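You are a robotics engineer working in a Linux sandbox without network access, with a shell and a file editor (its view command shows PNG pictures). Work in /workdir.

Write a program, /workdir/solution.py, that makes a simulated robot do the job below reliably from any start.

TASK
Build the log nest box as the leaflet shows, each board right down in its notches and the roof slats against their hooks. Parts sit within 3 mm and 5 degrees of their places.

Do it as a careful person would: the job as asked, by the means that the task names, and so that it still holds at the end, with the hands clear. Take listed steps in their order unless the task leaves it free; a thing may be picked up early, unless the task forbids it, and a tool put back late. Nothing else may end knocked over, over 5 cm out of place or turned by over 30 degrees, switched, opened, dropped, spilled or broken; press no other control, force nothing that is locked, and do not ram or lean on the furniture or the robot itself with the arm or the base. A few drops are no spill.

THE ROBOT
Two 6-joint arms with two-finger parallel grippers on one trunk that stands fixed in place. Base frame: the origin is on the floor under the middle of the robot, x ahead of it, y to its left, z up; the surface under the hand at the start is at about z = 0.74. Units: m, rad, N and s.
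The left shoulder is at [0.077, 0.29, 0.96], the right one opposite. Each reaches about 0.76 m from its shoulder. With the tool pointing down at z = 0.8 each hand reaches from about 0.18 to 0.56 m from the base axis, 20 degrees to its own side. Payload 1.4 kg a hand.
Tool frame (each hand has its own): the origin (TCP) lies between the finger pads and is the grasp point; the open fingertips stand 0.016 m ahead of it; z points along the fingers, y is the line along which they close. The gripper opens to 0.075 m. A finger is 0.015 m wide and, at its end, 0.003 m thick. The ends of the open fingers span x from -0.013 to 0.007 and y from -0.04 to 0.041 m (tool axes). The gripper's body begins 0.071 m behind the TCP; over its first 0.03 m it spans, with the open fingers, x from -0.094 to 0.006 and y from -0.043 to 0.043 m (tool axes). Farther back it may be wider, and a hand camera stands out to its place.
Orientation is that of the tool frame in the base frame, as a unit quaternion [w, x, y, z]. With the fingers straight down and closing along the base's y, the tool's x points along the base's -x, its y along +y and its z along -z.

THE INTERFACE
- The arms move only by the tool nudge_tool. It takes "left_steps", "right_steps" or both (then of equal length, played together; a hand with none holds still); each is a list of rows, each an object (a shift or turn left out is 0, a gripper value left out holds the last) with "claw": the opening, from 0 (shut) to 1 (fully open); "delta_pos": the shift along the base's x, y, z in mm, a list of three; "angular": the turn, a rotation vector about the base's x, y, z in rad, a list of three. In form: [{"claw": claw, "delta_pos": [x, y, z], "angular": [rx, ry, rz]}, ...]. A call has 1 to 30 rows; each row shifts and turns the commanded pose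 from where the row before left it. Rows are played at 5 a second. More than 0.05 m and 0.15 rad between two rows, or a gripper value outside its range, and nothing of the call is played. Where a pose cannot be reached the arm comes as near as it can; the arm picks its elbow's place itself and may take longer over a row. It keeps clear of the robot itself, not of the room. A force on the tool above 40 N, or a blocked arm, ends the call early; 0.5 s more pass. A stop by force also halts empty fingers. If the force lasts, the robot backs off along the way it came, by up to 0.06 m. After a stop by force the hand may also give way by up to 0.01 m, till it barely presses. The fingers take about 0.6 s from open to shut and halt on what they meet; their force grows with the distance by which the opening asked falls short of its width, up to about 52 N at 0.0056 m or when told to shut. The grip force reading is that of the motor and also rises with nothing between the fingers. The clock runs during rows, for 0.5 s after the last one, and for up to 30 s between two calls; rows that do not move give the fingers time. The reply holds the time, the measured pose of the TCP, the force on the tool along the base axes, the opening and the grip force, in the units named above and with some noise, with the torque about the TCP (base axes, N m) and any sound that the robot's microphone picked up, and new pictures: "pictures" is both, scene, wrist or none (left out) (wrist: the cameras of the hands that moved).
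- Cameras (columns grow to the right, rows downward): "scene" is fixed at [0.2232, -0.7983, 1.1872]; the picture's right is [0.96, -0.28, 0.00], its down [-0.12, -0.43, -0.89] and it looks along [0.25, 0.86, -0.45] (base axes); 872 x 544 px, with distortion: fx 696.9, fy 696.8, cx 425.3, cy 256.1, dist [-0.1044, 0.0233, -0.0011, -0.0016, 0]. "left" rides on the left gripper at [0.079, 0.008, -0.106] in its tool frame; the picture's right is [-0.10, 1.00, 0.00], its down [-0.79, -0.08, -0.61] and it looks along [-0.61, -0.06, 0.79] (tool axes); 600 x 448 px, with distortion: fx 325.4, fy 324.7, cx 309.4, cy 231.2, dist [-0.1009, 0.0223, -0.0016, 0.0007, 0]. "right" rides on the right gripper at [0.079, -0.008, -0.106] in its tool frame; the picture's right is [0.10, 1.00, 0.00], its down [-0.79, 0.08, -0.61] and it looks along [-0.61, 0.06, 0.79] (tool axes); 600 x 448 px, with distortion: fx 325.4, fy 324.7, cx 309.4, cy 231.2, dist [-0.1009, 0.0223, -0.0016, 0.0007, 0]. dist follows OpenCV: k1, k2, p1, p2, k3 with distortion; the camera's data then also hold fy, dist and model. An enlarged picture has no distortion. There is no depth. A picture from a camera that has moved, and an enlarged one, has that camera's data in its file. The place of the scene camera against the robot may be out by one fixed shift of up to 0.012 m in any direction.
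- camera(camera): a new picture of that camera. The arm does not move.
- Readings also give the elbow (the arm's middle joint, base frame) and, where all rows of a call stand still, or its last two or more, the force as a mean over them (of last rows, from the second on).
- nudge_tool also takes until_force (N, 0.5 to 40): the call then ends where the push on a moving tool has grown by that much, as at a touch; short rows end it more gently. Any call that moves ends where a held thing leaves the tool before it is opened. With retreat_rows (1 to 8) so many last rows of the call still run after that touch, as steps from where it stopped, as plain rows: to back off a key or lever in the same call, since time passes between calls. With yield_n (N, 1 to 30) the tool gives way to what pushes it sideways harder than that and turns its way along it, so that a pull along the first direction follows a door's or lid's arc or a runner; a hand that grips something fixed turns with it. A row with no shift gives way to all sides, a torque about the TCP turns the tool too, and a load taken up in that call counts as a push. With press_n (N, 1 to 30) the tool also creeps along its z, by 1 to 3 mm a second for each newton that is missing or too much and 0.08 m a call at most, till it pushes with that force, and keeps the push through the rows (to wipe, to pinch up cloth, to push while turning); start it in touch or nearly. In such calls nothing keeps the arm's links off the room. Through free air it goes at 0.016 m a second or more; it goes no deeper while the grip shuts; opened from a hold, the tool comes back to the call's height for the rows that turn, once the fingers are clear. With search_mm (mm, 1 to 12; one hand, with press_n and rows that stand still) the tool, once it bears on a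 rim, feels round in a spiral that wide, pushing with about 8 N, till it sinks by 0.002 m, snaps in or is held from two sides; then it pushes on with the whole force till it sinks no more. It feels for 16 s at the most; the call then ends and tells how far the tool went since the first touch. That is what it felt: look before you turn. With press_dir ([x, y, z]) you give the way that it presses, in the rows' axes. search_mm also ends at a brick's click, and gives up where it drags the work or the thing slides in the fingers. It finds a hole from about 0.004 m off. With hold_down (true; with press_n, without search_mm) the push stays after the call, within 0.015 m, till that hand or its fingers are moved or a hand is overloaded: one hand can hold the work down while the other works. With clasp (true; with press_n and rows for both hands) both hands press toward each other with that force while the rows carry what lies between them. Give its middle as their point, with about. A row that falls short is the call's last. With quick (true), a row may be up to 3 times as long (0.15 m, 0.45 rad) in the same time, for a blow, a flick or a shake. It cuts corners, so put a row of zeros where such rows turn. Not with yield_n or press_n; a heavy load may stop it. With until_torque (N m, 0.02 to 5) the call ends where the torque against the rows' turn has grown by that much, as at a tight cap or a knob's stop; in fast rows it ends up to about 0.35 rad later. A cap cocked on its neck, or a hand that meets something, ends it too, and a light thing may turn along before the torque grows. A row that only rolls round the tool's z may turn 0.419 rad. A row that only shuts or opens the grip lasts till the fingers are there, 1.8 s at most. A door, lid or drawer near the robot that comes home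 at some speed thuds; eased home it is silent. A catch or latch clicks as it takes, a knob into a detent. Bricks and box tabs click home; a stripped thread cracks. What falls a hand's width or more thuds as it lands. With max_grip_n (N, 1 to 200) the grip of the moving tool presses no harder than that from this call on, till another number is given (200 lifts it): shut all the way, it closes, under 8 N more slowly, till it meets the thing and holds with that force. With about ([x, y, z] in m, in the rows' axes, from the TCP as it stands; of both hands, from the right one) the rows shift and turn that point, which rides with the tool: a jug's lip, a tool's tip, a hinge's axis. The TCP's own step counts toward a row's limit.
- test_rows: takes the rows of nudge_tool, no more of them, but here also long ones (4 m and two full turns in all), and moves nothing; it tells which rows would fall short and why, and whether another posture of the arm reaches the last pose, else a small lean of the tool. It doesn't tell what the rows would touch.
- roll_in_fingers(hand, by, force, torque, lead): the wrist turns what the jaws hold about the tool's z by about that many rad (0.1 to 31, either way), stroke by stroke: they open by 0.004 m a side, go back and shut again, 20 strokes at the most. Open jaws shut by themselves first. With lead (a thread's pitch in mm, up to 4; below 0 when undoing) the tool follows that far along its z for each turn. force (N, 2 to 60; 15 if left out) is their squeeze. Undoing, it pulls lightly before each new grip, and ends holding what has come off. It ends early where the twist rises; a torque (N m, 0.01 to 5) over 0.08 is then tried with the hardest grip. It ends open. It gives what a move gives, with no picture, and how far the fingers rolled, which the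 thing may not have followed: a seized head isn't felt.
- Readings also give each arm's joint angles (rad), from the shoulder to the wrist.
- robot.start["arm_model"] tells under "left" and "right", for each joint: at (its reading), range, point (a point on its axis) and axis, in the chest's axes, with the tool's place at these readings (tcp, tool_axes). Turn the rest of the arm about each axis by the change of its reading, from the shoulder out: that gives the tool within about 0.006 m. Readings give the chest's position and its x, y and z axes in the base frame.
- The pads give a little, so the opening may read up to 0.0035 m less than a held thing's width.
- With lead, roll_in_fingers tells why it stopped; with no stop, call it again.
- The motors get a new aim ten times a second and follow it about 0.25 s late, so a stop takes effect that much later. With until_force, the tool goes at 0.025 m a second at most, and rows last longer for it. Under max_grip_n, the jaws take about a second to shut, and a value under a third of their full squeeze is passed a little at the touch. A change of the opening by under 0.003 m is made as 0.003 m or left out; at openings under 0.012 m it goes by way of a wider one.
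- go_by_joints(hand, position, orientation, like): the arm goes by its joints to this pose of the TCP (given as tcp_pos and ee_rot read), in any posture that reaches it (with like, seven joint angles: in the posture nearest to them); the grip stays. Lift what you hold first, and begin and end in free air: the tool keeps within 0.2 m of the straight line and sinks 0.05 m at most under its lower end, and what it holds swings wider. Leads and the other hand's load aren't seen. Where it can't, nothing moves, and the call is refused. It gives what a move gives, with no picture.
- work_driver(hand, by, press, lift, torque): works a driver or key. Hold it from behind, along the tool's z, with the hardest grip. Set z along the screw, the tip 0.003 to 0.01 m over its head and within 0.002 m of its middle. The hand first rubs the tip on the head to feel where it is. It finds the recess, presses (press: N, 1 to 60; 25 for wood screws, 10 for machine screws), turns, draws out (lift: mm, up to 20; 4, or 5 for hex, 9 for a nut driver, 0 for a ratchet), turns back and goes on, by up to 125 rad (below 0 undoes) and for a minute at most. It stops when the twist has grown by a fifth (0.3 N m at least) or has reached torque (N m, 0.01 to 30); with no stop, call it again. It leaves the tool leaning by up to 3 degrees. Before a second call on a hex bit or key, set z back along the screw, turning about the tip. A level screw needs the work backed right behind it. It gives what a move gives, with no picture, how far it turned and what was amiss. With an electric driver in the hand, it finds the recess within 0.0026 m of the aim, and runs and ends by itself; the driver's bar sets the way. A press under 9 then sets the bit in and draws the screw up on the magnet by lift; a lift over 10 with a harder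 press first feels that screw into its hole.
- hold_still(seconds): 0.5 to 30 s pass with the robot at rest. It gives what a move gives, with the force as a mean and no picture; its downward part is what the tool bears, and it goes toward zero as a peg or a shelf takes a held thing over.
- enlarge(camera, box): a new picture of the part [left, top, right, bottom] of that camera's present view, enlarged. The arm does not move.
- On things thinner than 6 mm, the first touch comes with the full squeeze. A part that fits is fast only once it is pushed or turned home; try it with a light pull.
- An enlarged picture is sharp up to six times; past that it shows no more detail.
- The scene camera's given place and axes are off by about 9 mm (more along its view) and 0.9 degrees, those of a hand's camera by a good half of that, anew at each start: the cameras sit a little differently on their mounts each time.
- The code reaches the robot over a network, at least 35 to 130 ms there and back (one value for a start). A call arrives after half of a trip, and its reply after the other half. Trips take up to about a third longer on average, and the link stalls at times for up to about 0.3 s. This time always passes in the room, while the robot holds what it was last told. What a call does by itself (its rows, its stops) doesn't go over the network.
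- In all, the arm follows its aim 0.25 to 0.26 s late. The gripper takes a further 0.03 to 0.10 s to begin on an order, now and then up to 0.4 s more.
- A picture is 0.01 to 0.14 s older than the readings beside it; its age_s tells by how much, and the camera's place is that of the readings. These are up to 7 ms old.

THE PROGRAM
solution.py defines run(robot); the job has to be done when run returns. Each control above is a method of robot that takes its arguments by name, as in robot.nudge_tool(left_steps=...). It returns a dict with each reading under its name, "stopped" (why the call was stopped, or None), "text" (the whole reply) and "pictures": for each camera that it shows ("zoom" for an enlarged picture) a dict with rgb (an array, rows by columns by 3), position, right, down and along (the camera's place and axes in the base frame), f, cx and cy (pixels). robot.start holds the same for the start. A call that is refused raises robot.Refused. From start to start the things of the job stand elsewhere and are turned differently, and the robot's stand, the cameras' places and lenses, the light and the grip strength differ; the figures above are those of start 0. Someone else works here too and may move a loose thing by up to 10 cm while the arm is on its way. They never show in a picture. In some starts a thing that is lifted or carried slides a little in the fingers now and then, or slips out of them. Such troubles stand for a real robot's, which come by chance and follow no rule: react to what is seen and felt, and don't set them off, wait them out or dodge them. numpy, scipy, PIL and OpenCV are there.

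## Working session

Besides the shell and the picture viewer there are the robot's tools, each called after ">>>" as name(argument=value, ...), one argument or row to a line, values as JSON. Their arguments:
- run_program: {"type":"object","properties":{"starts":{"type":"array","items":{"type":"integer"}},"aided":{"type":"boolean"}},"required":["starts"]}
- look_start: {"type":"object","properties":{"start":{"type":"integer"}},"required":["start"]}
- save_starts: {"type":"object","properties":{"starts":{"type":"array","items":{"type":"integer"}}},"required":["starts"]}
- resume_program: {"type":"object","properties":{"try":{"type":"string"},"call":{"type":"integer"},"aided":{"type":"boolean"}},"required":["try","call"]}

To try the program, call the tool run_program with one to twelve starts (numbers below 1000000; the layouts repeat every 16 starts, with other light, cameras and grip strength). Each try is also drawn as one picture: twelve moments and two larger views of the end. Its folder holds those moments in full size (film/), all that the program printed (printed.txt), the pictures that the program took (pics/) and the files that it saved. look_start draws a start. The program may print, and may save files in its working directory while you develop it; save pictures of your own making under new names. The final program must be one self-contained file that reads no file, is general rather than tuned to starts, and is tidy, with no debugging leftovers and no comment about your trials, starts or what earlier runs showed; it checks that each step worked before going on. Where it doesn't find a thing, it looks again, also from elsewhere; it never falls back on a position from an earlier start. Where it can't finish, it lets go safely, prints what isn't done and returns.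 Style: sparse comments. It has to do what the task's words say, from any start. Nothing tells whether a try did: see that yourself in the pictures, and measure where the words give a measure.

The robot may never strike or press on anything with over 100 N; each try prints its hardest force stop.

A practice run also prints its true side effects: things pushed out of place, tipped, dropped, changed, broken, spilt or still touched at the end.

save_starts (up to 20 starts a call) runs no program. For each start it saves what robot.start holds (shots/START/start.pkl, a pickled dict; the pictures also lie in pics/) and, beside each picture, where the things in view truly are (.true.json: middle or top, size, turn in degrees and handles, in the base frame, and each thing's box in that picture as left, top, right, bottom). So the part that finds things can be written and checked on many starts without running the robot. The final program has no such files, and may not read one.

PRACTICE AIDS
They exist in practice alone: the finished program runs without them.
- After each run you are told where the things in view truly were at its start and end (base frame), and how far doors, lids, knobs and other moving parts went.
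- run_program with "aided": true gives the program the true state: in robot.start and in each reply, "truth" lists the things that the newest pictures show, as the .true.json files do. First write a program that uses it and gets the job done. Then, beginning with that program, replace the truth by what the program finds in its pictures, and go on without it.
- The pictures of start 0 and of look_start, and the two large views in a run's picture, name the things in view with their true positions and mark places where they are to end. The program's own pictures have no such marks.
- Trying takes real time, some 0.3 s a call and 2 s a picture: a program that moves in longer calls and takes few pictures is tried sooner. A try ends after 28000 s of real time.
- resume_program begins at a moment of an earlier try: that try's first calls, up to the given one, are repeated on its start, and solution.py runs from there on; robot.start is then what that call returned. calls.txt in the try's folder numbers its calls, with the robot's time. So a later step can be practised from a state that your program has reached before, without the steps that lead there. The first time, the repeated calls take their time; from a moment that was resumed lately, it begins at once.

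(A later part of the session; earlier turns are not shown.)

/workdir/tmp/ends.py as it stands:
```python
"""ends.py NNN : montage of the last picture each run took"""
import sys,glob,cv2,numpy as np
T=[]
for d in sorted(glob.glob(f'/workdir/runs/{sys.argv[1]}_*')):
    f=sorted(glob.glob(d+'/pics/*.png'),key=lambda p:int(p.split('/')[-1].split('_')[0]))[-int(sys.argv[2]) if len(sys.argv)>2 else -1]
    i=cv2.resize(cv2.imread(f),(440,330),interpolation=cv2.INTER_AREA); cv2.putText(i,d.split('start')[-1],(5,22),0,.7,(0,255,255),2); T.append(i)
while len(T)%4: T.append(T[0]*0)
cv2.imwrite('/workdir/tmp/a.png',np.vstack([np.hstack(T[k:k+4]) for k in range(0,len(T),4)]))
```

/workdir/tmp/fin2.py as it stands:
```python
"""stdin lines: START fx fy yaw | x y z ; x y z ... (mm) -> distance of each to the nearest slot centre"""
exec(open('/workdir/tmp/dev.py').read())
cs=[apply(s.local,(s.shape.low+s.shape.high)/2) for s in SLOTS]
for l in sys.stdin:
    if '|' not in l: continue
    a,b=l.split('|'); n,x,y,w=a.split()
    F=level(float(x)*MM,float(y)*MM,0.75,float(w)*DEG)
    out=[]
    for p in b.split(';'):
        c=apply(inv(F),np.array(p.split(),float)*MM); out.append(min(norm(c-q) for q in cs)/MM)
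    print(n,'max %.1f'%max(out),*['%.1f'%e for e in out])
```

>>> run_program(
  starts=[148,149,150,151,152,153,154,155,156,157,158,159],
)

```text
start 148: the program ran to its end; ended at 935 s after 585 calls; force stops 0; side effects: none; picture: runs/053_start148/film.png
truly, at the start (base frame, m): nest box floor middle [0.434, -0.074, 0.767], turned -99.0 degrees; notched wall board middle [0.341, 0.117, 0.77], turned -9.0 degrees; notched wall board middle [0.511, 0.091, 0.77], turned -9.0 degrees; notched wall board middle [0.347, 0.161, 0.77], turned -9.0 degrees; notched wall board middle [0.518, 0.136, 0.77], turned -9.0 degrees; notched wall board middle [0.354, 0.206, 0.77], turned -9.0 degrees; notched wall board middle [0.524, 0.18, 0.77], turned -9.0 degrees; notched wall board middle [0.361, 0.25, 0.77], turned -9.0 degrees; notched wall board middle [0.531, 0.225, 0.77], turned -9.0 degrees; notched wall board middle [0.368, 0.295, 0.77], turned -9.0 degrees; notched wall board middle [0.538, 0.269, 0.77], turned -9.0 degrees; entrance gable middle [0.264, -0.397, 0.781], turned -9.0 degrees; plain gable middle [0.431, -0.423, 0.781], turned -9.0 degrees; green roof slat middle [0.289, -0.229, 0.757], turned -99.0 degrees; green roof slat middle [0.457, -0.255, 0.757], turned -99.0 degrees; green roof slat middle [0.277, -0.308, 0.757], turned -99.0 degrees
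truly, at the end (base frame, m): nest box floor middle [0.395, -0.097, 0.767], turned -90.0 degrees; notched wall board middle [0.396, -0.148, 0.864], turned 1.0 degrees; notched wall board middle [0.395, -0.045, 0.785], turned 0.0 degrees; notched wall board middle [0.396, -0.149, 0.825], turned -180.0 degrees; notched wall board middle [0.396, -0.149, 0.785], turned 0.0 degrees; notched wall board middle [0.344, -0.097, 0.805], turned -90.0 degrees; notched wall board middle [0.448, -0.097, 0.805], turned -90.0 degrees; notched wall board middle [0.395, -0.045, 0.825], turned 0.0 degrees; notched wall board middle [0.343, -0.097, 0.845], turned -89.0 degrees; notched wall board middle [0.447, -0.096, 0.845], turned -89.0 degrees; notched wall board middle [0.395, -0.044, 0.864], turned 0.0 degrees; entrance gable middle [0.343, -0.097, 0.896], turned 91.0 degrees; plain gable middle [0.448, -0.096, 0.896], turned 91.0 degrees; green roof slat middle [0.396, -0.154, 0.895], turned -89.0 degrees; green roof slat middle [0.394, -0.038, 0.895], turned -89.0 degrees; green roof slat middle [0.394, -0.123, 0.917], turned -89.0 degrees
the floor has moved
The nest box is built.

start 149: the program ran to its end; ended at 773 s after 567 calls; force stops 0; side effects: none; picture: runs/053_start149/film.png
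truly, at the start (base frame, m): nest box floor middle [0.413, -0.022, 0.767], turned -160.0 degrees; notched wall board middle [0.316, 0.165, 0.77], turned -3.0 degrees; notched wall board middle [0.488, 0.156, 0.77], turned -3.0 degrees; notched wall board middle [0.318, 0.21, 0.77], turned -3.0 degrees; notched wall board middle [0.49, 0.201, 0.77], turned -3.0 degrees; notched wall board middle [0.321, 0.255, 0.77], turned -3.0 degrees; notched wall board middle [0.492, 0.246, 0.77], turned -3.0 degrees; notched wall board middle [0.323, 0.299, 0.77], turned -3.0 degrees; notched wall board middle [0.495, 0.291, 0.77], turned -3.0 degrees; notched wall board middle [0.325, 0.344, 0.77], turned -3.0 degrees; notched wall board middle [0.497, 0.336, 0.77], turned -3.0 degrees; entrance gable middle [0.293, -0.355, 0.781], turned -3.0 degrees; plain gable middle [0.461, -0.363, 0.781], turned -3.0 degrees; green roof slat middle [0.3, -0.185, 0.757], turned -93.0 degrees; green roof slat middle [0.47, -0.193, 0.757], turned -93.0 degrees; green roof slat middle [0.296, -0.265, 0.757], turned -93.0 degrees
truly, at the end (base frame, m): nest box floor middle [0.413, -0.022, 0.767], turned -160.0 degrees; notched wall board middle [0.432, -0.07, 0.845], turned -160.0 degrees; notched wall board middle [0.462, -0.004, 0.785], turned -70.0 degrees; notched wall board middle [0.396, 0.027, 0.805], turned 20.0 degrees; notched wall board middle [0.365, -0.04, 0.785], turned -70.0 degrees; notched wall board middle [0.365, -0.039, 0.825], turned -70.0 degrees; notched wall board middle [0.432, -0.071, 0.805], turned 20.0 degrees; notched wall board middle [0.396, 0.028, 0.845], turned 20.0 degrees; notched wall board middle [0.463, -0.004, 0.825], turned -70.0 degrees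; notched wall board middle [0.365, -0.039, 0.864], turned -70.0 degrees; notched wall board middle [0.463, -0.003, 0.864], turned -70.0 degrees; entrance gable middle [0.431, -0.07, 0.896], turned 20.0 degrees; plain gable middle [0.396, 0.028, 0.896], turned 20.0 degrees; green roof slat middle [0.468, -0.001, 0.895], turned -160.0 degrees; green roof slat middle [0.359, -0.043, 0.895], turned 20.0 degrees; green roof slat middle [0.439, -0.013, 0.917], turned -160.0 degrees
the fingers missed the ridge
The nest box is built.

start 150: the program ran to its end; ended at 754 s after 585 calls; force stops 0; side effects: none; picture: runs/053_start150/film.png
truly, at the start (base frame, m): nest box floor middle [0.46, -0.041, 0.767], turned -48.0 degrees; notched wall board middle [0.356, 0.166, 0.77], turned -7.0 degrees; notched wall board middle [0.527, 0.144, 0.77], turned -7.0 degrees; notched wall board middle [0.362, 0.211, 0.77], turned -7.0 degrees; notched wall board middle [0.533, 0.189, 0.77], turned -7.0 degrees; notched wall board middle [0.368, 0.256, 0.77], turned -7.0 degrees; notched wall board middle [0.538, 0.233, 0.77], turned -7.0 degrees; notched wall board middle [0.374, 0.3, 0.77], turned -7.0 degrees; notched wall board middle [0.544, 0.278, 0.77], turned -7.0 degrees; notched wall board middle [0.38, 0.345, 0.77], turned -7.0 degrees; notched wall board middle [0.55, 0.323, 0.77], turned -7.0 degrees; entrance gable middle [0.29, -0.349, 0.781], turned -7.0 degrees; plain gable middle [0.457, -0.371, 0.781], turned -7.0 degrees; green roof slat middle [0.311, -0.181, 0.757], turned -97.0 degrees; green roof slat middle [0.48, -0.203, 0.757], turned -97.0 degrees; green roof slat middle [0.301, -0.26, 0.757], turned -97.0 degrees
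truly, at the end (base frame, m): nest box floor middle [0.458, 0.001, 0.767], turned -90.0 degrees; notched wall board middle [0.458, 0.053, 0.785], turned 0.0 degrees; notched wall board middle [0.459, -0.051, 0.785], turned 0.0 degrees; notched wall board middle [0.406, 0.0, 0.805], turned -89.0 degrees; notched wall board middle [0.51, 0.001, 0.805], turned -89.0 degrees; notched wall board middle [0.459, -0.051, 0.825], turned 1.0 degrees; notched wall board middle [0.457, 0.053, 0.825], turned 1.0 degrees; notched wall board middle [0.51, 0.002, 0.845], turned -89.0 degrees; notched wall board middle [0.406, -0.001, 0.845], turned -89.0 degrees; notched wall board middle [0.457, 0.052, 0.864], turned 2.0 degrees; notched wall board middle [0.459, -0.052, 0.864], turned 2.0 degrees; entrance gable middle [0.51, 0.002, 0.896], turned -88.0 degrees; plain gable middle [0.406, -0.001, 0.896], turned 92.0 degrees; green roof slat middle [0.457, 0.058, 0.895], turned -88.0 degrees; green roof slat middle [0.459, -0.058, 0.895], turned -88.0 degrees; green roof slat middle [0.457, 0.027, 0.917], turned -88.0 degrees
The nest box is built.

start 151: the program ran to its end; ended at 880 s after 589 calls; force stops 0; side effects: none; picture: runs/053_start151/film.png
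truly, at the start (base frame, m): nest box floor middle [0.414, 0.0, 0.767], turned 91.0 degrees; notched wall board middle [0.299, 0.153, 0.77], turned -2.0 degrees; notched wall board middle [0.471, 0.146, 0.77], turned -2.0 degrees; notched wall board middle [0.301, 0.198, 0.77], turned -2.0 degrees; notched wall board middle [0.473, 0.191, 0.77], turned -2.0 degrees; notched wall board middle [0.303, 0.243, 0.77], turned -2.0 degrees; notched wall board middle [0.475, 0.236, 0.77], turned -2.0 degrees; notched wall board middle [0.305, 0.288, 0.77], turned -2.0 degrees; notched wall board middle [0.476, 0.281, 0.77], turned -2.0 degrees; notched wall board middle [0.306, 0.333, 0.77], turned -2.0 degrees; notched wall board middle [0.478, 0.326, 0.77], turned -2.0 degrees; entrance gable middle [0.282, -0.367, 0.781], turned -2.0 degrees; plain gable middle [0.45, -0.373, 0.781], turned -2.0 degrees; green roof slat middle [0.287, -0.197, 0.757], turned -92.0 degrees; green roof slat middle [0.457, -0.204, 0.757], turned -92.0 degrees; green roof slat middle [0.284, -0.277, 0.757], turned -92.0 degrees
truly, at the end (base frame, m): nest box floor middle [0.414, 0.0, 0.767], turned 91.0 degrees; notched wall board middle [0.413, 0.052, 0.785], turned 1.0 degrees; notched wall board middle [0.415, -0.052, 0.785], turned 1.0 degrees; notched wall board middle [0.362, -0.001, 0.805], turned -89.0 degrees; notched wall board middle [0.466, 0.0, 0.805], turned -89.0 degrees; notched wall board middle [0.413, 0.052, 0.825], turned 0.0 degrees; notched wall board middle [0.415, -0.052, 0.825], turned 1.0 degrees; notched wall board middle [0.362, -0.001, 0.845], turned -90.0 degrees; notched wall board middle [0.466, 0.0, 0.845], turned -90.0 degrees; notched wall board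 middle [0.414, 0.052, 0.864], turned 0.0 degrees; notched wall board middle [0.414, -0.052, 0.864], turned 0.0 degrees; entrance gable middle [0.362, -0.001, 0.896], turned 90.0 degrees; plain gable middle [0.466, 0.0, 0.896], turned 90.0 degrees; green roof slat middle [0.414, 0.058, 0.895], turned 91.0 degrees; green roof slat middle [0.414, -0.058, 0.895], turned -89.0 degrees; green roof slat middle [0.412, 0.027, 0.917], turned -89.0 degrees
The nest box is built.

start 152: the program ran to its end; ended at 583 s after 506 calls; force stops 0; side effects: none; picture: runs/053_start152/film.png
truly, at the start (base frame, m): nest box floor middle [0.433, 0.222, 0.767], turned 109.0 degrees; notched wall board middle [0.297, 0.367, 0.77], turned 13.0 degrees; notched wall board middle [0.465, 0.405, 0.77], turned 13.0 degrees; notched wall board middle [0.287, 0.411, 0.77], turned 13.0 degrees; notched wall board middle [0.455, 0.449, 0.77], turned 13.0 degrees; notched wall board middle [0.277, 0.455, 0.77], turned 13.0 degrees; notched wall board middle [0.445, 0.493, 0.77], turned 13.0 degrees; notched wall board middle [0.267, 0.499, 0.77], turned 13.0 degrees; notched wall board middle [0.435, 0.537, 0.77], turned 13.0 degrees; notched wall board middle [0.258, 0.543, 0.77], turned 13.0 degrees; notched wall board middle [0.425, 0.581, 0.77], turned 13.0 degrees; entrance gable middle [0.414, -0.14, 0.781], turned 13.0 degrees; plain gable middle [0.578, -0.103, 0.781], turned 13.0 degrees; green roof slat middle [0.376, 0.026, 0.757], turned -77.0 degrees; green roof slat middle [0.541, 0.063, 0.757], turned -77.0 degrees; green roof slat middle [0.393, -0.052, 0.757], turned -77.0 degrees
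truly, at the end (base frame, m): nest box floor middle [0.433, 0.222, 0.767], turned 109.0 degrees; notched wall board middle [0.449, 0.173, 0.785], turned 18.0 degrees; notched wall board middle [0.416, 0.271, 0.785], turned 18.0 degrees; notched wall board middle [0.482, 0.238, 0.805], turned -72.0 degrees; notched wall board middle [0.384, 0.205, 0.805], turned -72.0 degrees; notched wall board middle [0.45, 0.172, 0.825], turned 19.0 degrees; notched wall board middle [0.417, 0.271, 0.825], turned 19.0 degrees; notched wall board middle [0.384, 0.205, 0.845], turned -72.0 degrees; notched wall board middle [0.483, 0.238, 0.845], turned -71.0 degrees; notched wall board middle [0.45, 0.172, 0.864], turned 19.0 degrees; notched wall board middle [0.417, 0.271, 0.864], turned 19.0 degrees; entrance gable middle [0.483, 0.238, 0.896], turned -71.0 degrees; plain gable middle [0.385, 0.205, 0.896], turned 109.0 degrees; green roof slat middle [0.451, 0.166, 0.895], turned -71.0 degrees; green roof slat middle [0.414, 0.276, 0.895], turned -71.0 degrees; green roof slat middle [0.423, 0.246, 0.917], turned -71.0 degrees
The nest box is built.

start 153: the program ran to its end; ended at 717 s after 576 calls; force stops 0; side effects: none; picture: runs/053_start153/film.png
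truly, at the start (base frame, m): nest box floor middle [0.416, -0.029, 0.767], turned -84.0 degrees; notched wall board middle [0.276, 0.132, 0.77], turned 6.0 degrees; notched wall board middle [0.447, 0.151, 0.77], turned 6.0 degrees; notched wall board middle [0.271, 0.176, 0.77], turned 6.0 degrees; notched wall board middle [0.442, 0.195, 0.77], turned 6.0 degrees; notched wall board middle [0.266, 0.221, 0.77], turned 6.0 degrees; notched wall board middle [0.437, 0.24, 0.77], turned 6.0 degrees; notched wall board middle [0.261, 0.266, 0.77], turned 6.0 degrees; notched wall board middle [0.432, 0.285, 0.77], turned 6.0 degrees; notched wall board middle [0.256, 0.311, 0.77], turned 6.0 degrees; notched wall board middle [0.427, 0.33, 0.77], turned 6.0 degrees; entrance gable middle [0.336, -0.385, 0.781], turned 6.0 degrees; plain gable middle [0.503, -0.366, 0.781], turned 6.0 degrees; green roof slat middle [0.316, -0.216, 0.757], turned -84.0 degrees; green roof slat middle [0.485, -0.197, 0.757], turned -84.0 degrees; green roof slat middle [0.324, -0.326, 0.757], turned -94.0 degrees
truly, at the end (base frame, m): nest box floor middle [0.416, -0.029, 0.767], turned -84.0 degrees; notched wall board middle [0.421, -0.081, 0.825], turned 5.0 degrees; notched wall board middle [0.422, -0.081, 0.785], turned 6.0 degrees; notched wall board middle [0.411, 0.023, 0.785], turned 6.0 degrees; notched wall board middle [0.468, -0.024, 0.805], turned -84.0 degrees; notched wall board middle [0.365, -0.034, 0.805], turned -84.0 degrees; notched wall board middle [0.468, -0.024, 0.845], turned -85.0 degrees; notched wall board middle [0.412, 0.023, 0.864], turned 5.0 degrees; notched wall board middle [0.364, -0.034, 0.845], turned -85.0 degrees; notched wall board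 middle [0.411, 0.023, 0.825], turned 5.0 degrees; notched wall board middle [0.421, -0.081, 0.864], turned 5.0 degrees; entrance gable middle [0.364, -0.033, 0.896], turned 95.0 degrees; plain gable middle [0.468, -0.024, 0.896], turned 95.0 degrees; green roof slat middle [0.422, -0.087, 0.895], turned -85.0 degrees; green roof slat middle [0.41, 0.029, 0.895], turned -85.0 degrees; green roof slat middle [0.418, -0.056, 0.917], turned -85.0 degrees
a roof slat slipped out of the right hand
The nest box is built.

start 154: the program ran to its end; ended at 760 s after 598 calls; force stops 0; side effects: none; picture: runs/053_start154/film.png
truly, at the start (base frame, m): nest box floor middle [0.43, -0.06, 0.767], turned 5.0 degrees; notched wall board middle [0.307, 0.154, 0.77], turned 1.0 degrees; notched wall board middle [0.553, 0.101, 0.77], turned -6.0 degrees; notched wall board middle [0.306, 0.199, 0.77], turned 1.0 degrees; notched wall board middle [0.478, 0.201, 0.77], turned 1.0 degrees; notched wall board middle [0.306, 0.244, 0.77], turned 1.0 degrees; notched wall board middle [0.478, 0.246, 0.77], turned 1.0 degrees; notched wall board middle [0.306, 0.289, 0.77], turned 1.0 degrees; notched wall board middle [0.478, 0.291, 0.77], turned 1.0 degrees; notched wall board middle [0.305, 0.334, 0.77], turned 1.0 degrees; notched wall board middle [0.477, 0.336, 0.77], turned 1.0 degrees; entrance gable middle [0.314, -0.366, 0.781], turned 1.0 degrees; plain gable middle [0.482, -0.364, 0.781], turned 1.0 degrees; green roof slat middle [0.311, -0.196, 0.757], turned -89.0 degrees; green roof slat middle [0.48, -0.209, 0.757], turned -93.0 degrees; green roof slat middle [0.312, -0.276, 0.757], turned -89.0 degrees
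truly, at the end (base frame, m): nest box floor middle [0.41, -0.078, 0.767], turned 90.0 degrees; notched wall board middle [0.41, -0.13, 0.864], turned -180.0 degrees; notched wall board middle [0.411, -0.13, 0.785], turned 0.0 degrees; notched wall board middle [0.41, -0.026, 0.785], turned 0.0 degrees; notched wall board middle [0.462, -0.078, 0.805], turned -89.0 degrees; notched wall board middle [0.358, -0.079, 0.805], turned -89.0 degrees; notched wall board middle [0.41, -0.13, 0.825], turned 1.0 degrees; notched wall board middle [0.409, -0.026, 0.825], turned 1.0 degrees; notched wall board middle [0.462, -0.078, 0.845], turned -89.0 degrees; notched wall board middle [0.358, -0.079, 0.845], turned -90.0 degrees; notched wall board middle [0.41, -0.026, 0.864], turned 0.0 degrees; entrance gable middle [0.358, -0.078, 0.896], turned 90.0 degrees; plain gable middle [0.461, -0.078, 0.896], turned 90.0 degrees; green roof slat middle [0.409, -0.02, 0.895], turned 90.0 degrees; green roof slat middle [0.409, -0.136, 0.895], turned -90.0 degrees; green roof slat middle [0.41, -0.105, 0.917], turned -90.0 degrees
The nest box is built.

start 155: the program ran to its end; ended at 843 s after 624 calls; force stops 0; side effects: none; picture: runs/053_start155/film.png
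truly, at the start (base frame, m): nest box floor middle [0.476, -0.09, 0.767], turned -121.0 degrees; notched wall board middle [0.391, 0.119, 0.77], turned -7.0 degrees; notched wall board middle [0.562, 0.098, 0.77], turned -7.0 degrees; notched wall board middle [0.397, 0.164, 0.77], turned -7.0 degrees; notched wall board middle [0.568, 0.143, 0.77], turned -7.0 degrees; notched wall board middle [0.402, 0.209, 0.77], turned -7.0 degrees; notched wall board middle [0.573, 0.188, 0.77], turned -7.0 degrees; notched wall board middle [0.408, 0.253, 0.77], turned -7.0 degrees; notched wall board middle [0.578, 0.233, 0.77], turned -7.0 degrees; notched wall board middle [0.413, 0.298, 0.77], turned -7.0 degrees; notched wall board middle [0.584, 0.277, 0.77], turned -7.0 degrees; entrance gable middle [0.331, -0.397, 0.781], turned -7.0 degrees; plain gable middle [0.498, -0.417, 0.781], turned -7.0 degrees; green roof slat middle [0.35, -0.228, 0.757], turned -97.0 degrees; green roof slat middle [0.519, -0.249, 0.757], turned -97.0 degrees; green roof slat middle [0.341, -0.308, 0.757], turned -97.0 degrees
truly, at the end (base frame, m): nest box floor middle [0.476, -0.09, 0.767], turned -120.0 degrees; notched wall board middle [0.521, -0.116, 0.805], turned 60.0 degrees; notched wall board middle [0.503, -0.045, 0.785], turned -30.0 degrees; notched wall board middle [0.521, -0.116, 0.845], turned 59.0 degrees; notched wall board middle [0.45, -0.135, 0.785], turned -30.0 degrees; notched wall board middle [0.431, -0.063, 0.805], turned -120.0 degrees; notched wall board middle [0.45, -0.134, 0.825], turned -30.0 degrees; notched wall board middle [0.431, -0.063, 0.845], turned 59.0 degrees; notched wall board middle [0.503, -0.045, 0.825], turned -31.0 degrees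; notched wall board middle [0.449, -0.134, 0.864], turned -31.0 degrees; notched wall board middle [0.503, -0.045, 0.864], turned -31.0 degrees; entrance gable middle [0.431, -0.063, 0.896], turned 59.0 degrees; plain gable middle [0.52, -0.117, 0.896], turned 59.0 degrees; green roof slat middle [0.447, -0.14, 0.895], turned -121.0 degrees; green roof slat middle [0.506, -0.04, 0.895], turned 59.0 degrees; green roof slat middle [0.462, -0.113, 0.917], turned -121.0 degrees
the roof slat is not where it was
The nest box is built.

start 156: the program ran to its end; ended at 813 s after 571 calls; force stops 0; side effects: none; picture: runs/053_start156/film.png
truly, at the start (base frame, m): nest box floor middle [0.454, -0.105, 0.767], turned -101.0 degrees; notched wall board middle [0.37, 0.09, 0.77], turned -11.0 degrees; notched wall board middle [0.539, 0.056, 0.77], turned -11.0 degrees; notched wall board middle [0.379, 0.134, 0.77], turned -11.0 degrees; notched wall board middle [0.548, 0.1, 0.77], turned -11.0 degrees; notched wall board middle [0.388, 0.178, 0.77], turned -11.0 degrees; notched wall board middle [0.557, 0.144, 0.77], turned -11.0 degrees; notched wall board middle [0.397, 0.223, 0.77], turned -11.0 degrees; notched wall board middle [0.565, 0.189, 0.77], turned -11.0 degrees; notched wall board middle [0.406, 0.267, 0.77], turned -11.0 degrees; notched wall board middle [0.574, 0.233, 0.77], turned -11.0 degrees; entrance gable middle [0.269, -0.42, 0.781], turned -11.0 degrees; plain gable middle [0.434, -0.453, 0.781], turned -11.0 degrees; green roof slat middle [0.302, -0.253, 0.757], turned -101.0 degrees; green roof slat middle [0.468, -0.287, 0.757], turned -101.0 degrees; green roof slat middle [0.286, -0.331, 0.757],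 turned -101.0 degrees
truly, at the end (base frame, m): nest box floor middle [0.454, -0.105, 0.767], turned -101.0 degrees; notched wall board middle [0.506, -0.116, 0.805], turned 79.0 degrees; notched wall board middle [0.465, -0.055, 0.785], turned -12.0 degrees; notched wall board middle [0.506, -0.116, 0.845], turned 79.0 degrees; notched wall board middle [0.404, -0.096, 0.805], turned -101.0 degrees; notched wall board middle [0.444, -0.157, 0.785], turned -11.0 degrees; notched wall board middle [0.465, -0.055, 0.825], turned -11.0 degrees; notched wall board middle [0.445, -0.157, 0.825], turned -11.0 degrees; notched wall board middle [0.404, -0.095, 0.845], turned -102.0 degrees; notched wall board middle [0.445, -0.157, 0.864], turned -12.0 degrees; notched wall board middle [0.466, -0.055, 0.864], turned -12.0 degrees; entrance gable middle [0.404, -0.095, 0.896], turned 78.0 degrees; plain gable middle [0.506, -0.117, 0.896], turned 78.0 degrees; green roof slat middle [0.467, -0.049, 0.895], turned -102.0 degrees; green roof slat middle [0.443, -0.163, 0.895], turned -102.0 degrees; green roof slat middle [0.448, -0.132, 0.917], turned -102.0 degrees
the left arm was stopped: stopped in row 1 (right hand): the held thing left the tool; the commanded pose is now the measured one
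a roof slat slipped out of the right hand
a roof slat slipped out of the right hand
The nest box is built.

start 157: the program ran to its end; ended at 1075 s after 697 calls; force stops 0; side effects: none; picture: runs/053_start157/film.png
truly, at the start (base frame, m): nest box floor middle [0.437, -0.154, 0.767], turned 81.0 degrees; notched wall board middle [0.385, 0.058, 0.77], turned -15.0 degrees; notched wall board middle [0.551, 0.013, 0.77], turned -15.0 degrees; notched wall board middle [0.397, 0.102, 0.77], turned -15.0 degrees; notched wall board middle [0.563, 0.057, 0.77], turned -15.0 degrees; notched wall board middle [0.409, 0.145, 0.77], turned -15.0 degrees; notched wall board middle [0.575, 0.1, 0.77], turned -15.0 degrees; notched wall board middle [0.421, 0.189, 0.77], turned -15.0 degrees; notched wall board middle [0.587, 0.143, 0.77], turned -15.0 degrees; notched wall board middle [0.433, 0.232, 0.77], turned -15.0 degrees; notched wall board middle [0.599, 0.187, 0.77], turned -15.0 degrees; entrance gable middle [0.251, -0.444, 0.781], turned -15.0 degrees; plain gable middle [0.413, -0.488, 0.781], turned -15.0 degrees; green roof slat middle [0.295, -0.28, 0.757], turned -105.0 degrees; green roof slat middle [0.459, -0.324, 0.757], turned -105.0 degrees; green roof slat middle [0.273, -0.357, 0.757], turned -105.0 degrees
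truly, at the end (base frame, m): nest box floor middle [0.471, -0.114, 0.767], turned 67.0 degrees; notched wall board middle [0.518, -0.135, 0.805], turned 66.0 degrees; notched wall board middle [0.423, -0.093, 0.805], turned -114.0 degrees; notched wall board middle [0.518, -0.135, 0.845], turned 66.0 degrees; notched wall board middle [0.491, -0.066, 0.785], turned -23.0 degrees; notched wall board middle [0.45, -0.162, 0.785], turned -23.0 degrees; notched wall board middle [0.45, -0.161, 0.825], turned -24.0 degrees; notched wall board middle [0.423, -0.093, 0.845], turned -114.0 degrees; notched wall board middle [0.492, -0.066, 0.825], turned -24.0 degrees; notched wall board middle [0.449, -0.161, 0.864], turned -24.0 degrees; notched wall board middle [0.492, -0.067, 0.864], turned -24.0 degrees; entrance gable middle [0.423, -0.093, 0.896], turned 66.0 degrees; plain gable middle [0.518, -0.135, 0.896], turned 66.0 degrees; green roof slat middle [0.495, -0.061, 0.895], turned 66.0 degrees; green roof slat middle [0.448, -0.167, 0.895], turned -114.0 degrees; green roof slat middle [0.482, -0.089, 0.917], turned -114.0 degrees
the floor has moved
a roof slat slipped out of the right hand
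The nest box is built.

start 158: the program ran to its end; ended at 787 s after 581 calls; force stops 0; side effects: none; picture: runs/053_start158/film.png
truly, at the start (base frame, m): nest box floor middle [0.485, 0.046, 0.767], turned -89.0 degrees; notched wall board middle [0.362, 0.22, 0.77], turned 1.0 degrees; notched wall board middle [0.534, 0.222, 0.77], turned 1.0 degrees; notched wall board middle [0.362, 0.265, 0.77], turned 1.0 degrees; notched wall board middle [0.534, 0.267, 0.77], turned 1.0 degrees; notched wall board middle [0.362, 0.31, 0.77], turned 1.0 degrees; notched wall board middle [0.534, 0.312, 0.77], turned 1.0 degrees; notched wall board middle [0.361, 0.355, 0.77], turned 1.0 degrees; notched wall board middle [0.533, 0.357, 0.77], turned 1.0 degrees; notched wall board middle [0.361, 0.4, 0.77], turned 1.0 degrees; notched wall board middle [0.533, 0.402, 0.77], turned 1.0 degrees; entrance gable middle [0.369, -0.3, 0.781], turned 1.0 degrees; plain gable middle [0.537, -0.298, 0.781], turned 1.0 degrees; green roof slat middle [0.367, -0.13, 0.757], turned -89.0 degrees; green roof slat middle [0.537, -0.128, 0.757], turned -89.0 degrees; green roof slat middle [0.368, -0.21, 0.757], turned -89.0 degrees
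truly, at the end (base frame, m): nest box floor middle [0.485, 0.046, 0.767], turned -89.0 degrees; notched wall board middle [0.486, -0.006, 0.785], turned 1.0 degrees; notched wall board middle [0.485, 0.098, 0.785], turned 1.0 degrees; notched wall board middle [0.537, 0.046, 0.805], turned -89.0 degrees; notched wall board middle [0.433, 0.045, 0.805], turned -89.0 degrees; notched wall board middle [0.486, -0.007, 0.825], turned 1.0 degrees; notched wall board middle [0.485, 0.097, 0.825], turned 1.0 degrees; notched wall board middle [0.538, 0.046, 0.845], turned -89.0 degrees; notched wall board middle [0.434, 0.044, 0.845], turned -89.0 degrees; notched wall board middle [0.486, -0.007, 0.864], turned 1.0 degrees; notched wall board middle [0.485, 0.097, 0.864], turned 1.0 degrees; entrance gable middle [0.538, 0.046, 0.896], turned 91.0 degrees; plain gable middle [0.434, 0.045, 0.896], turned 91.0 degrees; green roof slat middle [0.484, 0.103, 0.895], turned -89.0 degrees; green roof slat middle [0.485, -0.013, 0.895], turned -89.0 degrees; green roof slat middle [0.486, 0.018, 0.917], turned -89.0 degrees
The nest box is built.

start 159: the program ran to its end; ended at 758 s after 576 calls; force stops 0; side effects: none; picture: runs/053_start159/film.png
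truly, at the start (base frame, m): nest box floor middle [0.462, 0.015, 0.767], turned 100.0 degrees; notched wall board middle [0.331, 0.167, 0.77], turned 15.0 degrees; notched wall board middle [0.497, 0.211, 0.77], turned 15.0 degrees; notched wall board middle [0.32, 0.211, 0.77], turned 15.0 degrees; notched wall board middle [0.486, 0.255, 0.77], turned 15.0 degrees; notched wall board middle [0.308, 0.254, 0.77], turned 15.0 degrees; notched wall board middle [0.474, 0.298, 0.77], turned 15.0 degrees; notched wall board middle [0.297, 0.298, 0.77], turned 15.0 degrees; notched wall board middle [0.463, 0.342, 0.77], turned 15.0 degrees; notched wall board middle [0.285, 0.341, 0.77], turned 15.0 degrees; notched wall board middle [0.451, 0.385, 0.77], turned 15.0 degrees; entrance gable middle [0.466, -0.335, 0.781], turned 15.0 degrees; plain gable middle [0.629, -0.292, 0.781], turned 15.0 degrees; green roof slat middle [0.422, -0.171, 0.757], turned -75.0 degrees; green roof slat middle [0.586, -0.127, 0.757], turned -75.0 degrees; green roof slat middle [0.442, -0.248, 0.757], turned -75.0 degrees
truly, at the end (base frame, m): nest box floor middle [0.463, 0.014, 0.767], turned 100.0 degrees; notched wall board middle [0.453, 0.065, 0.785], turned 10.0 degrees; notched wall board middle [0.473, -0.037, 0.785], turned 10.0 degrees; notched wall board middle [0.412, 0.004, 0.845], turned -79.0 degrees; notched wall board middle [0.514, 0.024, 0.805], turned -79.0 degrees; notched wall board middle [0.412, 0.004, 0.805], turned -79.0 degrees; notched wall board middle [0.473, -0.037, 0.825], turned 11.0 degrees; notched wall board middle [0.453, 0.065, 0.864], turned 11.0 degrees; notched wall board middle [0.514, 0.024, 0.845], turned -79.0 degrees; notched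 wall board middle [0.453, 0.065, 0.825], turned 11.0 degrees; notched wall board middle [0.474, -0.037, 0.864], turned 11.0 degrees; entrance gable middle [0.514, 0.024, 0.896], turned 101.0 degrees; plain gable middle [0.412, 0.004, 0.896], turned 101.0 degrees; green roof slat middle [0.474, -0.043, 0.895], turned -79.0 degrees; green roof slat middle [0.451, 0.071, 0.895], turned 101.0 degrees; green roof slat middle [0.467, -0.013, 0.917], turned -79.0 degrees
The nest box is built.
```

```bash
cd /workdir; cp solution.py tmp/final_053.py; OMP_NUM_THREADS=1 python tmp/fin2.py <<'E'
148 395 -97 -90|396 -148 864;395 -44 864;343 -97 896;448 -96 896;396 -154 895;394 -38 895;394 -123 917
149 413 -22 -160|365 -39 864;463 -3 864;431 -70 896;396 28 896;468 -1 895;359 -43 895;439 -13 917
150 458 1 -90|457 52 864;459 -52 864;510 2 896;406 -1 896;457 58 895;459 -58 895;457 27 917
151 414 0 91|414 52 864;414 -52 864;362 -1 896;466 0 896;414 58 895;414 -58 895;412 27 917
152 433 222 109|450 172 864;417 271 864;483 238 896;385 205 896;451 166 895;414 276 895;423 246 917
153 416 -29 -84|412 23 864;421 -81 864;364 -33 896;468 -24 896;422 -87 895;410 29 895;418 -56 917
154 410 -78 90|410 -130 864;410 -26 864;358 -78 896;461 -78 896;409 -20 895;409 -136 895;410 -105 917
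155 476 -90 -120|449 -134 864;503 -45 864;431 -63 896;520 -117 896;447 -140 895;506 -40 895;462 -113 917
156 454 -105 -101|445 -157 864;466 -55 864;404 -95 896;506 -117 896;467 -49 895;443 -163 895;448 -132 917
157 471 -114 67|449 -161 864;492 -67 864;423 -93 896;518 -135 896;495 -61 895;448 -167 895;482 -89 917
158 485 46 -89|486 -7 864;485 97 864;538 46 896;434 45 896;484 103 895;485 -13 895;486 18 917
159 463 14 100|453 65 864;474 -37 864;514 24 896;412 4 896;474 -43 895;451 71 895;467 -13 917
E
python tmp/ends.py 053 1; cp tmp/a.png tmp/b.png; python tmp/ends.py 053 2
```

```text
148 max 1.6 1.6 1.3 0.4 1.5 1.4 1.4 1.3
149 max 1.8 1.4 1.8 1.0 1.4 1.3 1.3 0.8
150 max 2.0 1.6 1.6 1.1 2.0 1.4 1.4 1.3
151 max 1.5 1.2 1.2 0.4 1.0 1.0 1.0 1.5
152 max 1.9 1.2 1.2 1.3 1.2 1.5 0.8 1.9
153 max 1.7 1.7 1.0 1.5 0.7 0.4 0.4 0.9
154 max 1.1 0.8 0.8 0.4 1.1 1.0 1.0 0.2
155 max 1.6 1.6 1.3 1.1 1.5 0.2 1.0 0.6
156 max 2.5 1.6 2.5 1.1 2.3 2.1 1.1 1.1
157 max 2.1 2.1 1.4 0.8 1.2 1.4 0.5 0.6
158 max 1.6 1.3 1.6 1.4 1.1 1.0 1.4 1.3
159 max 2.1 1.3 2.1 1.1 1.1 0.9 1.9 0.9
```

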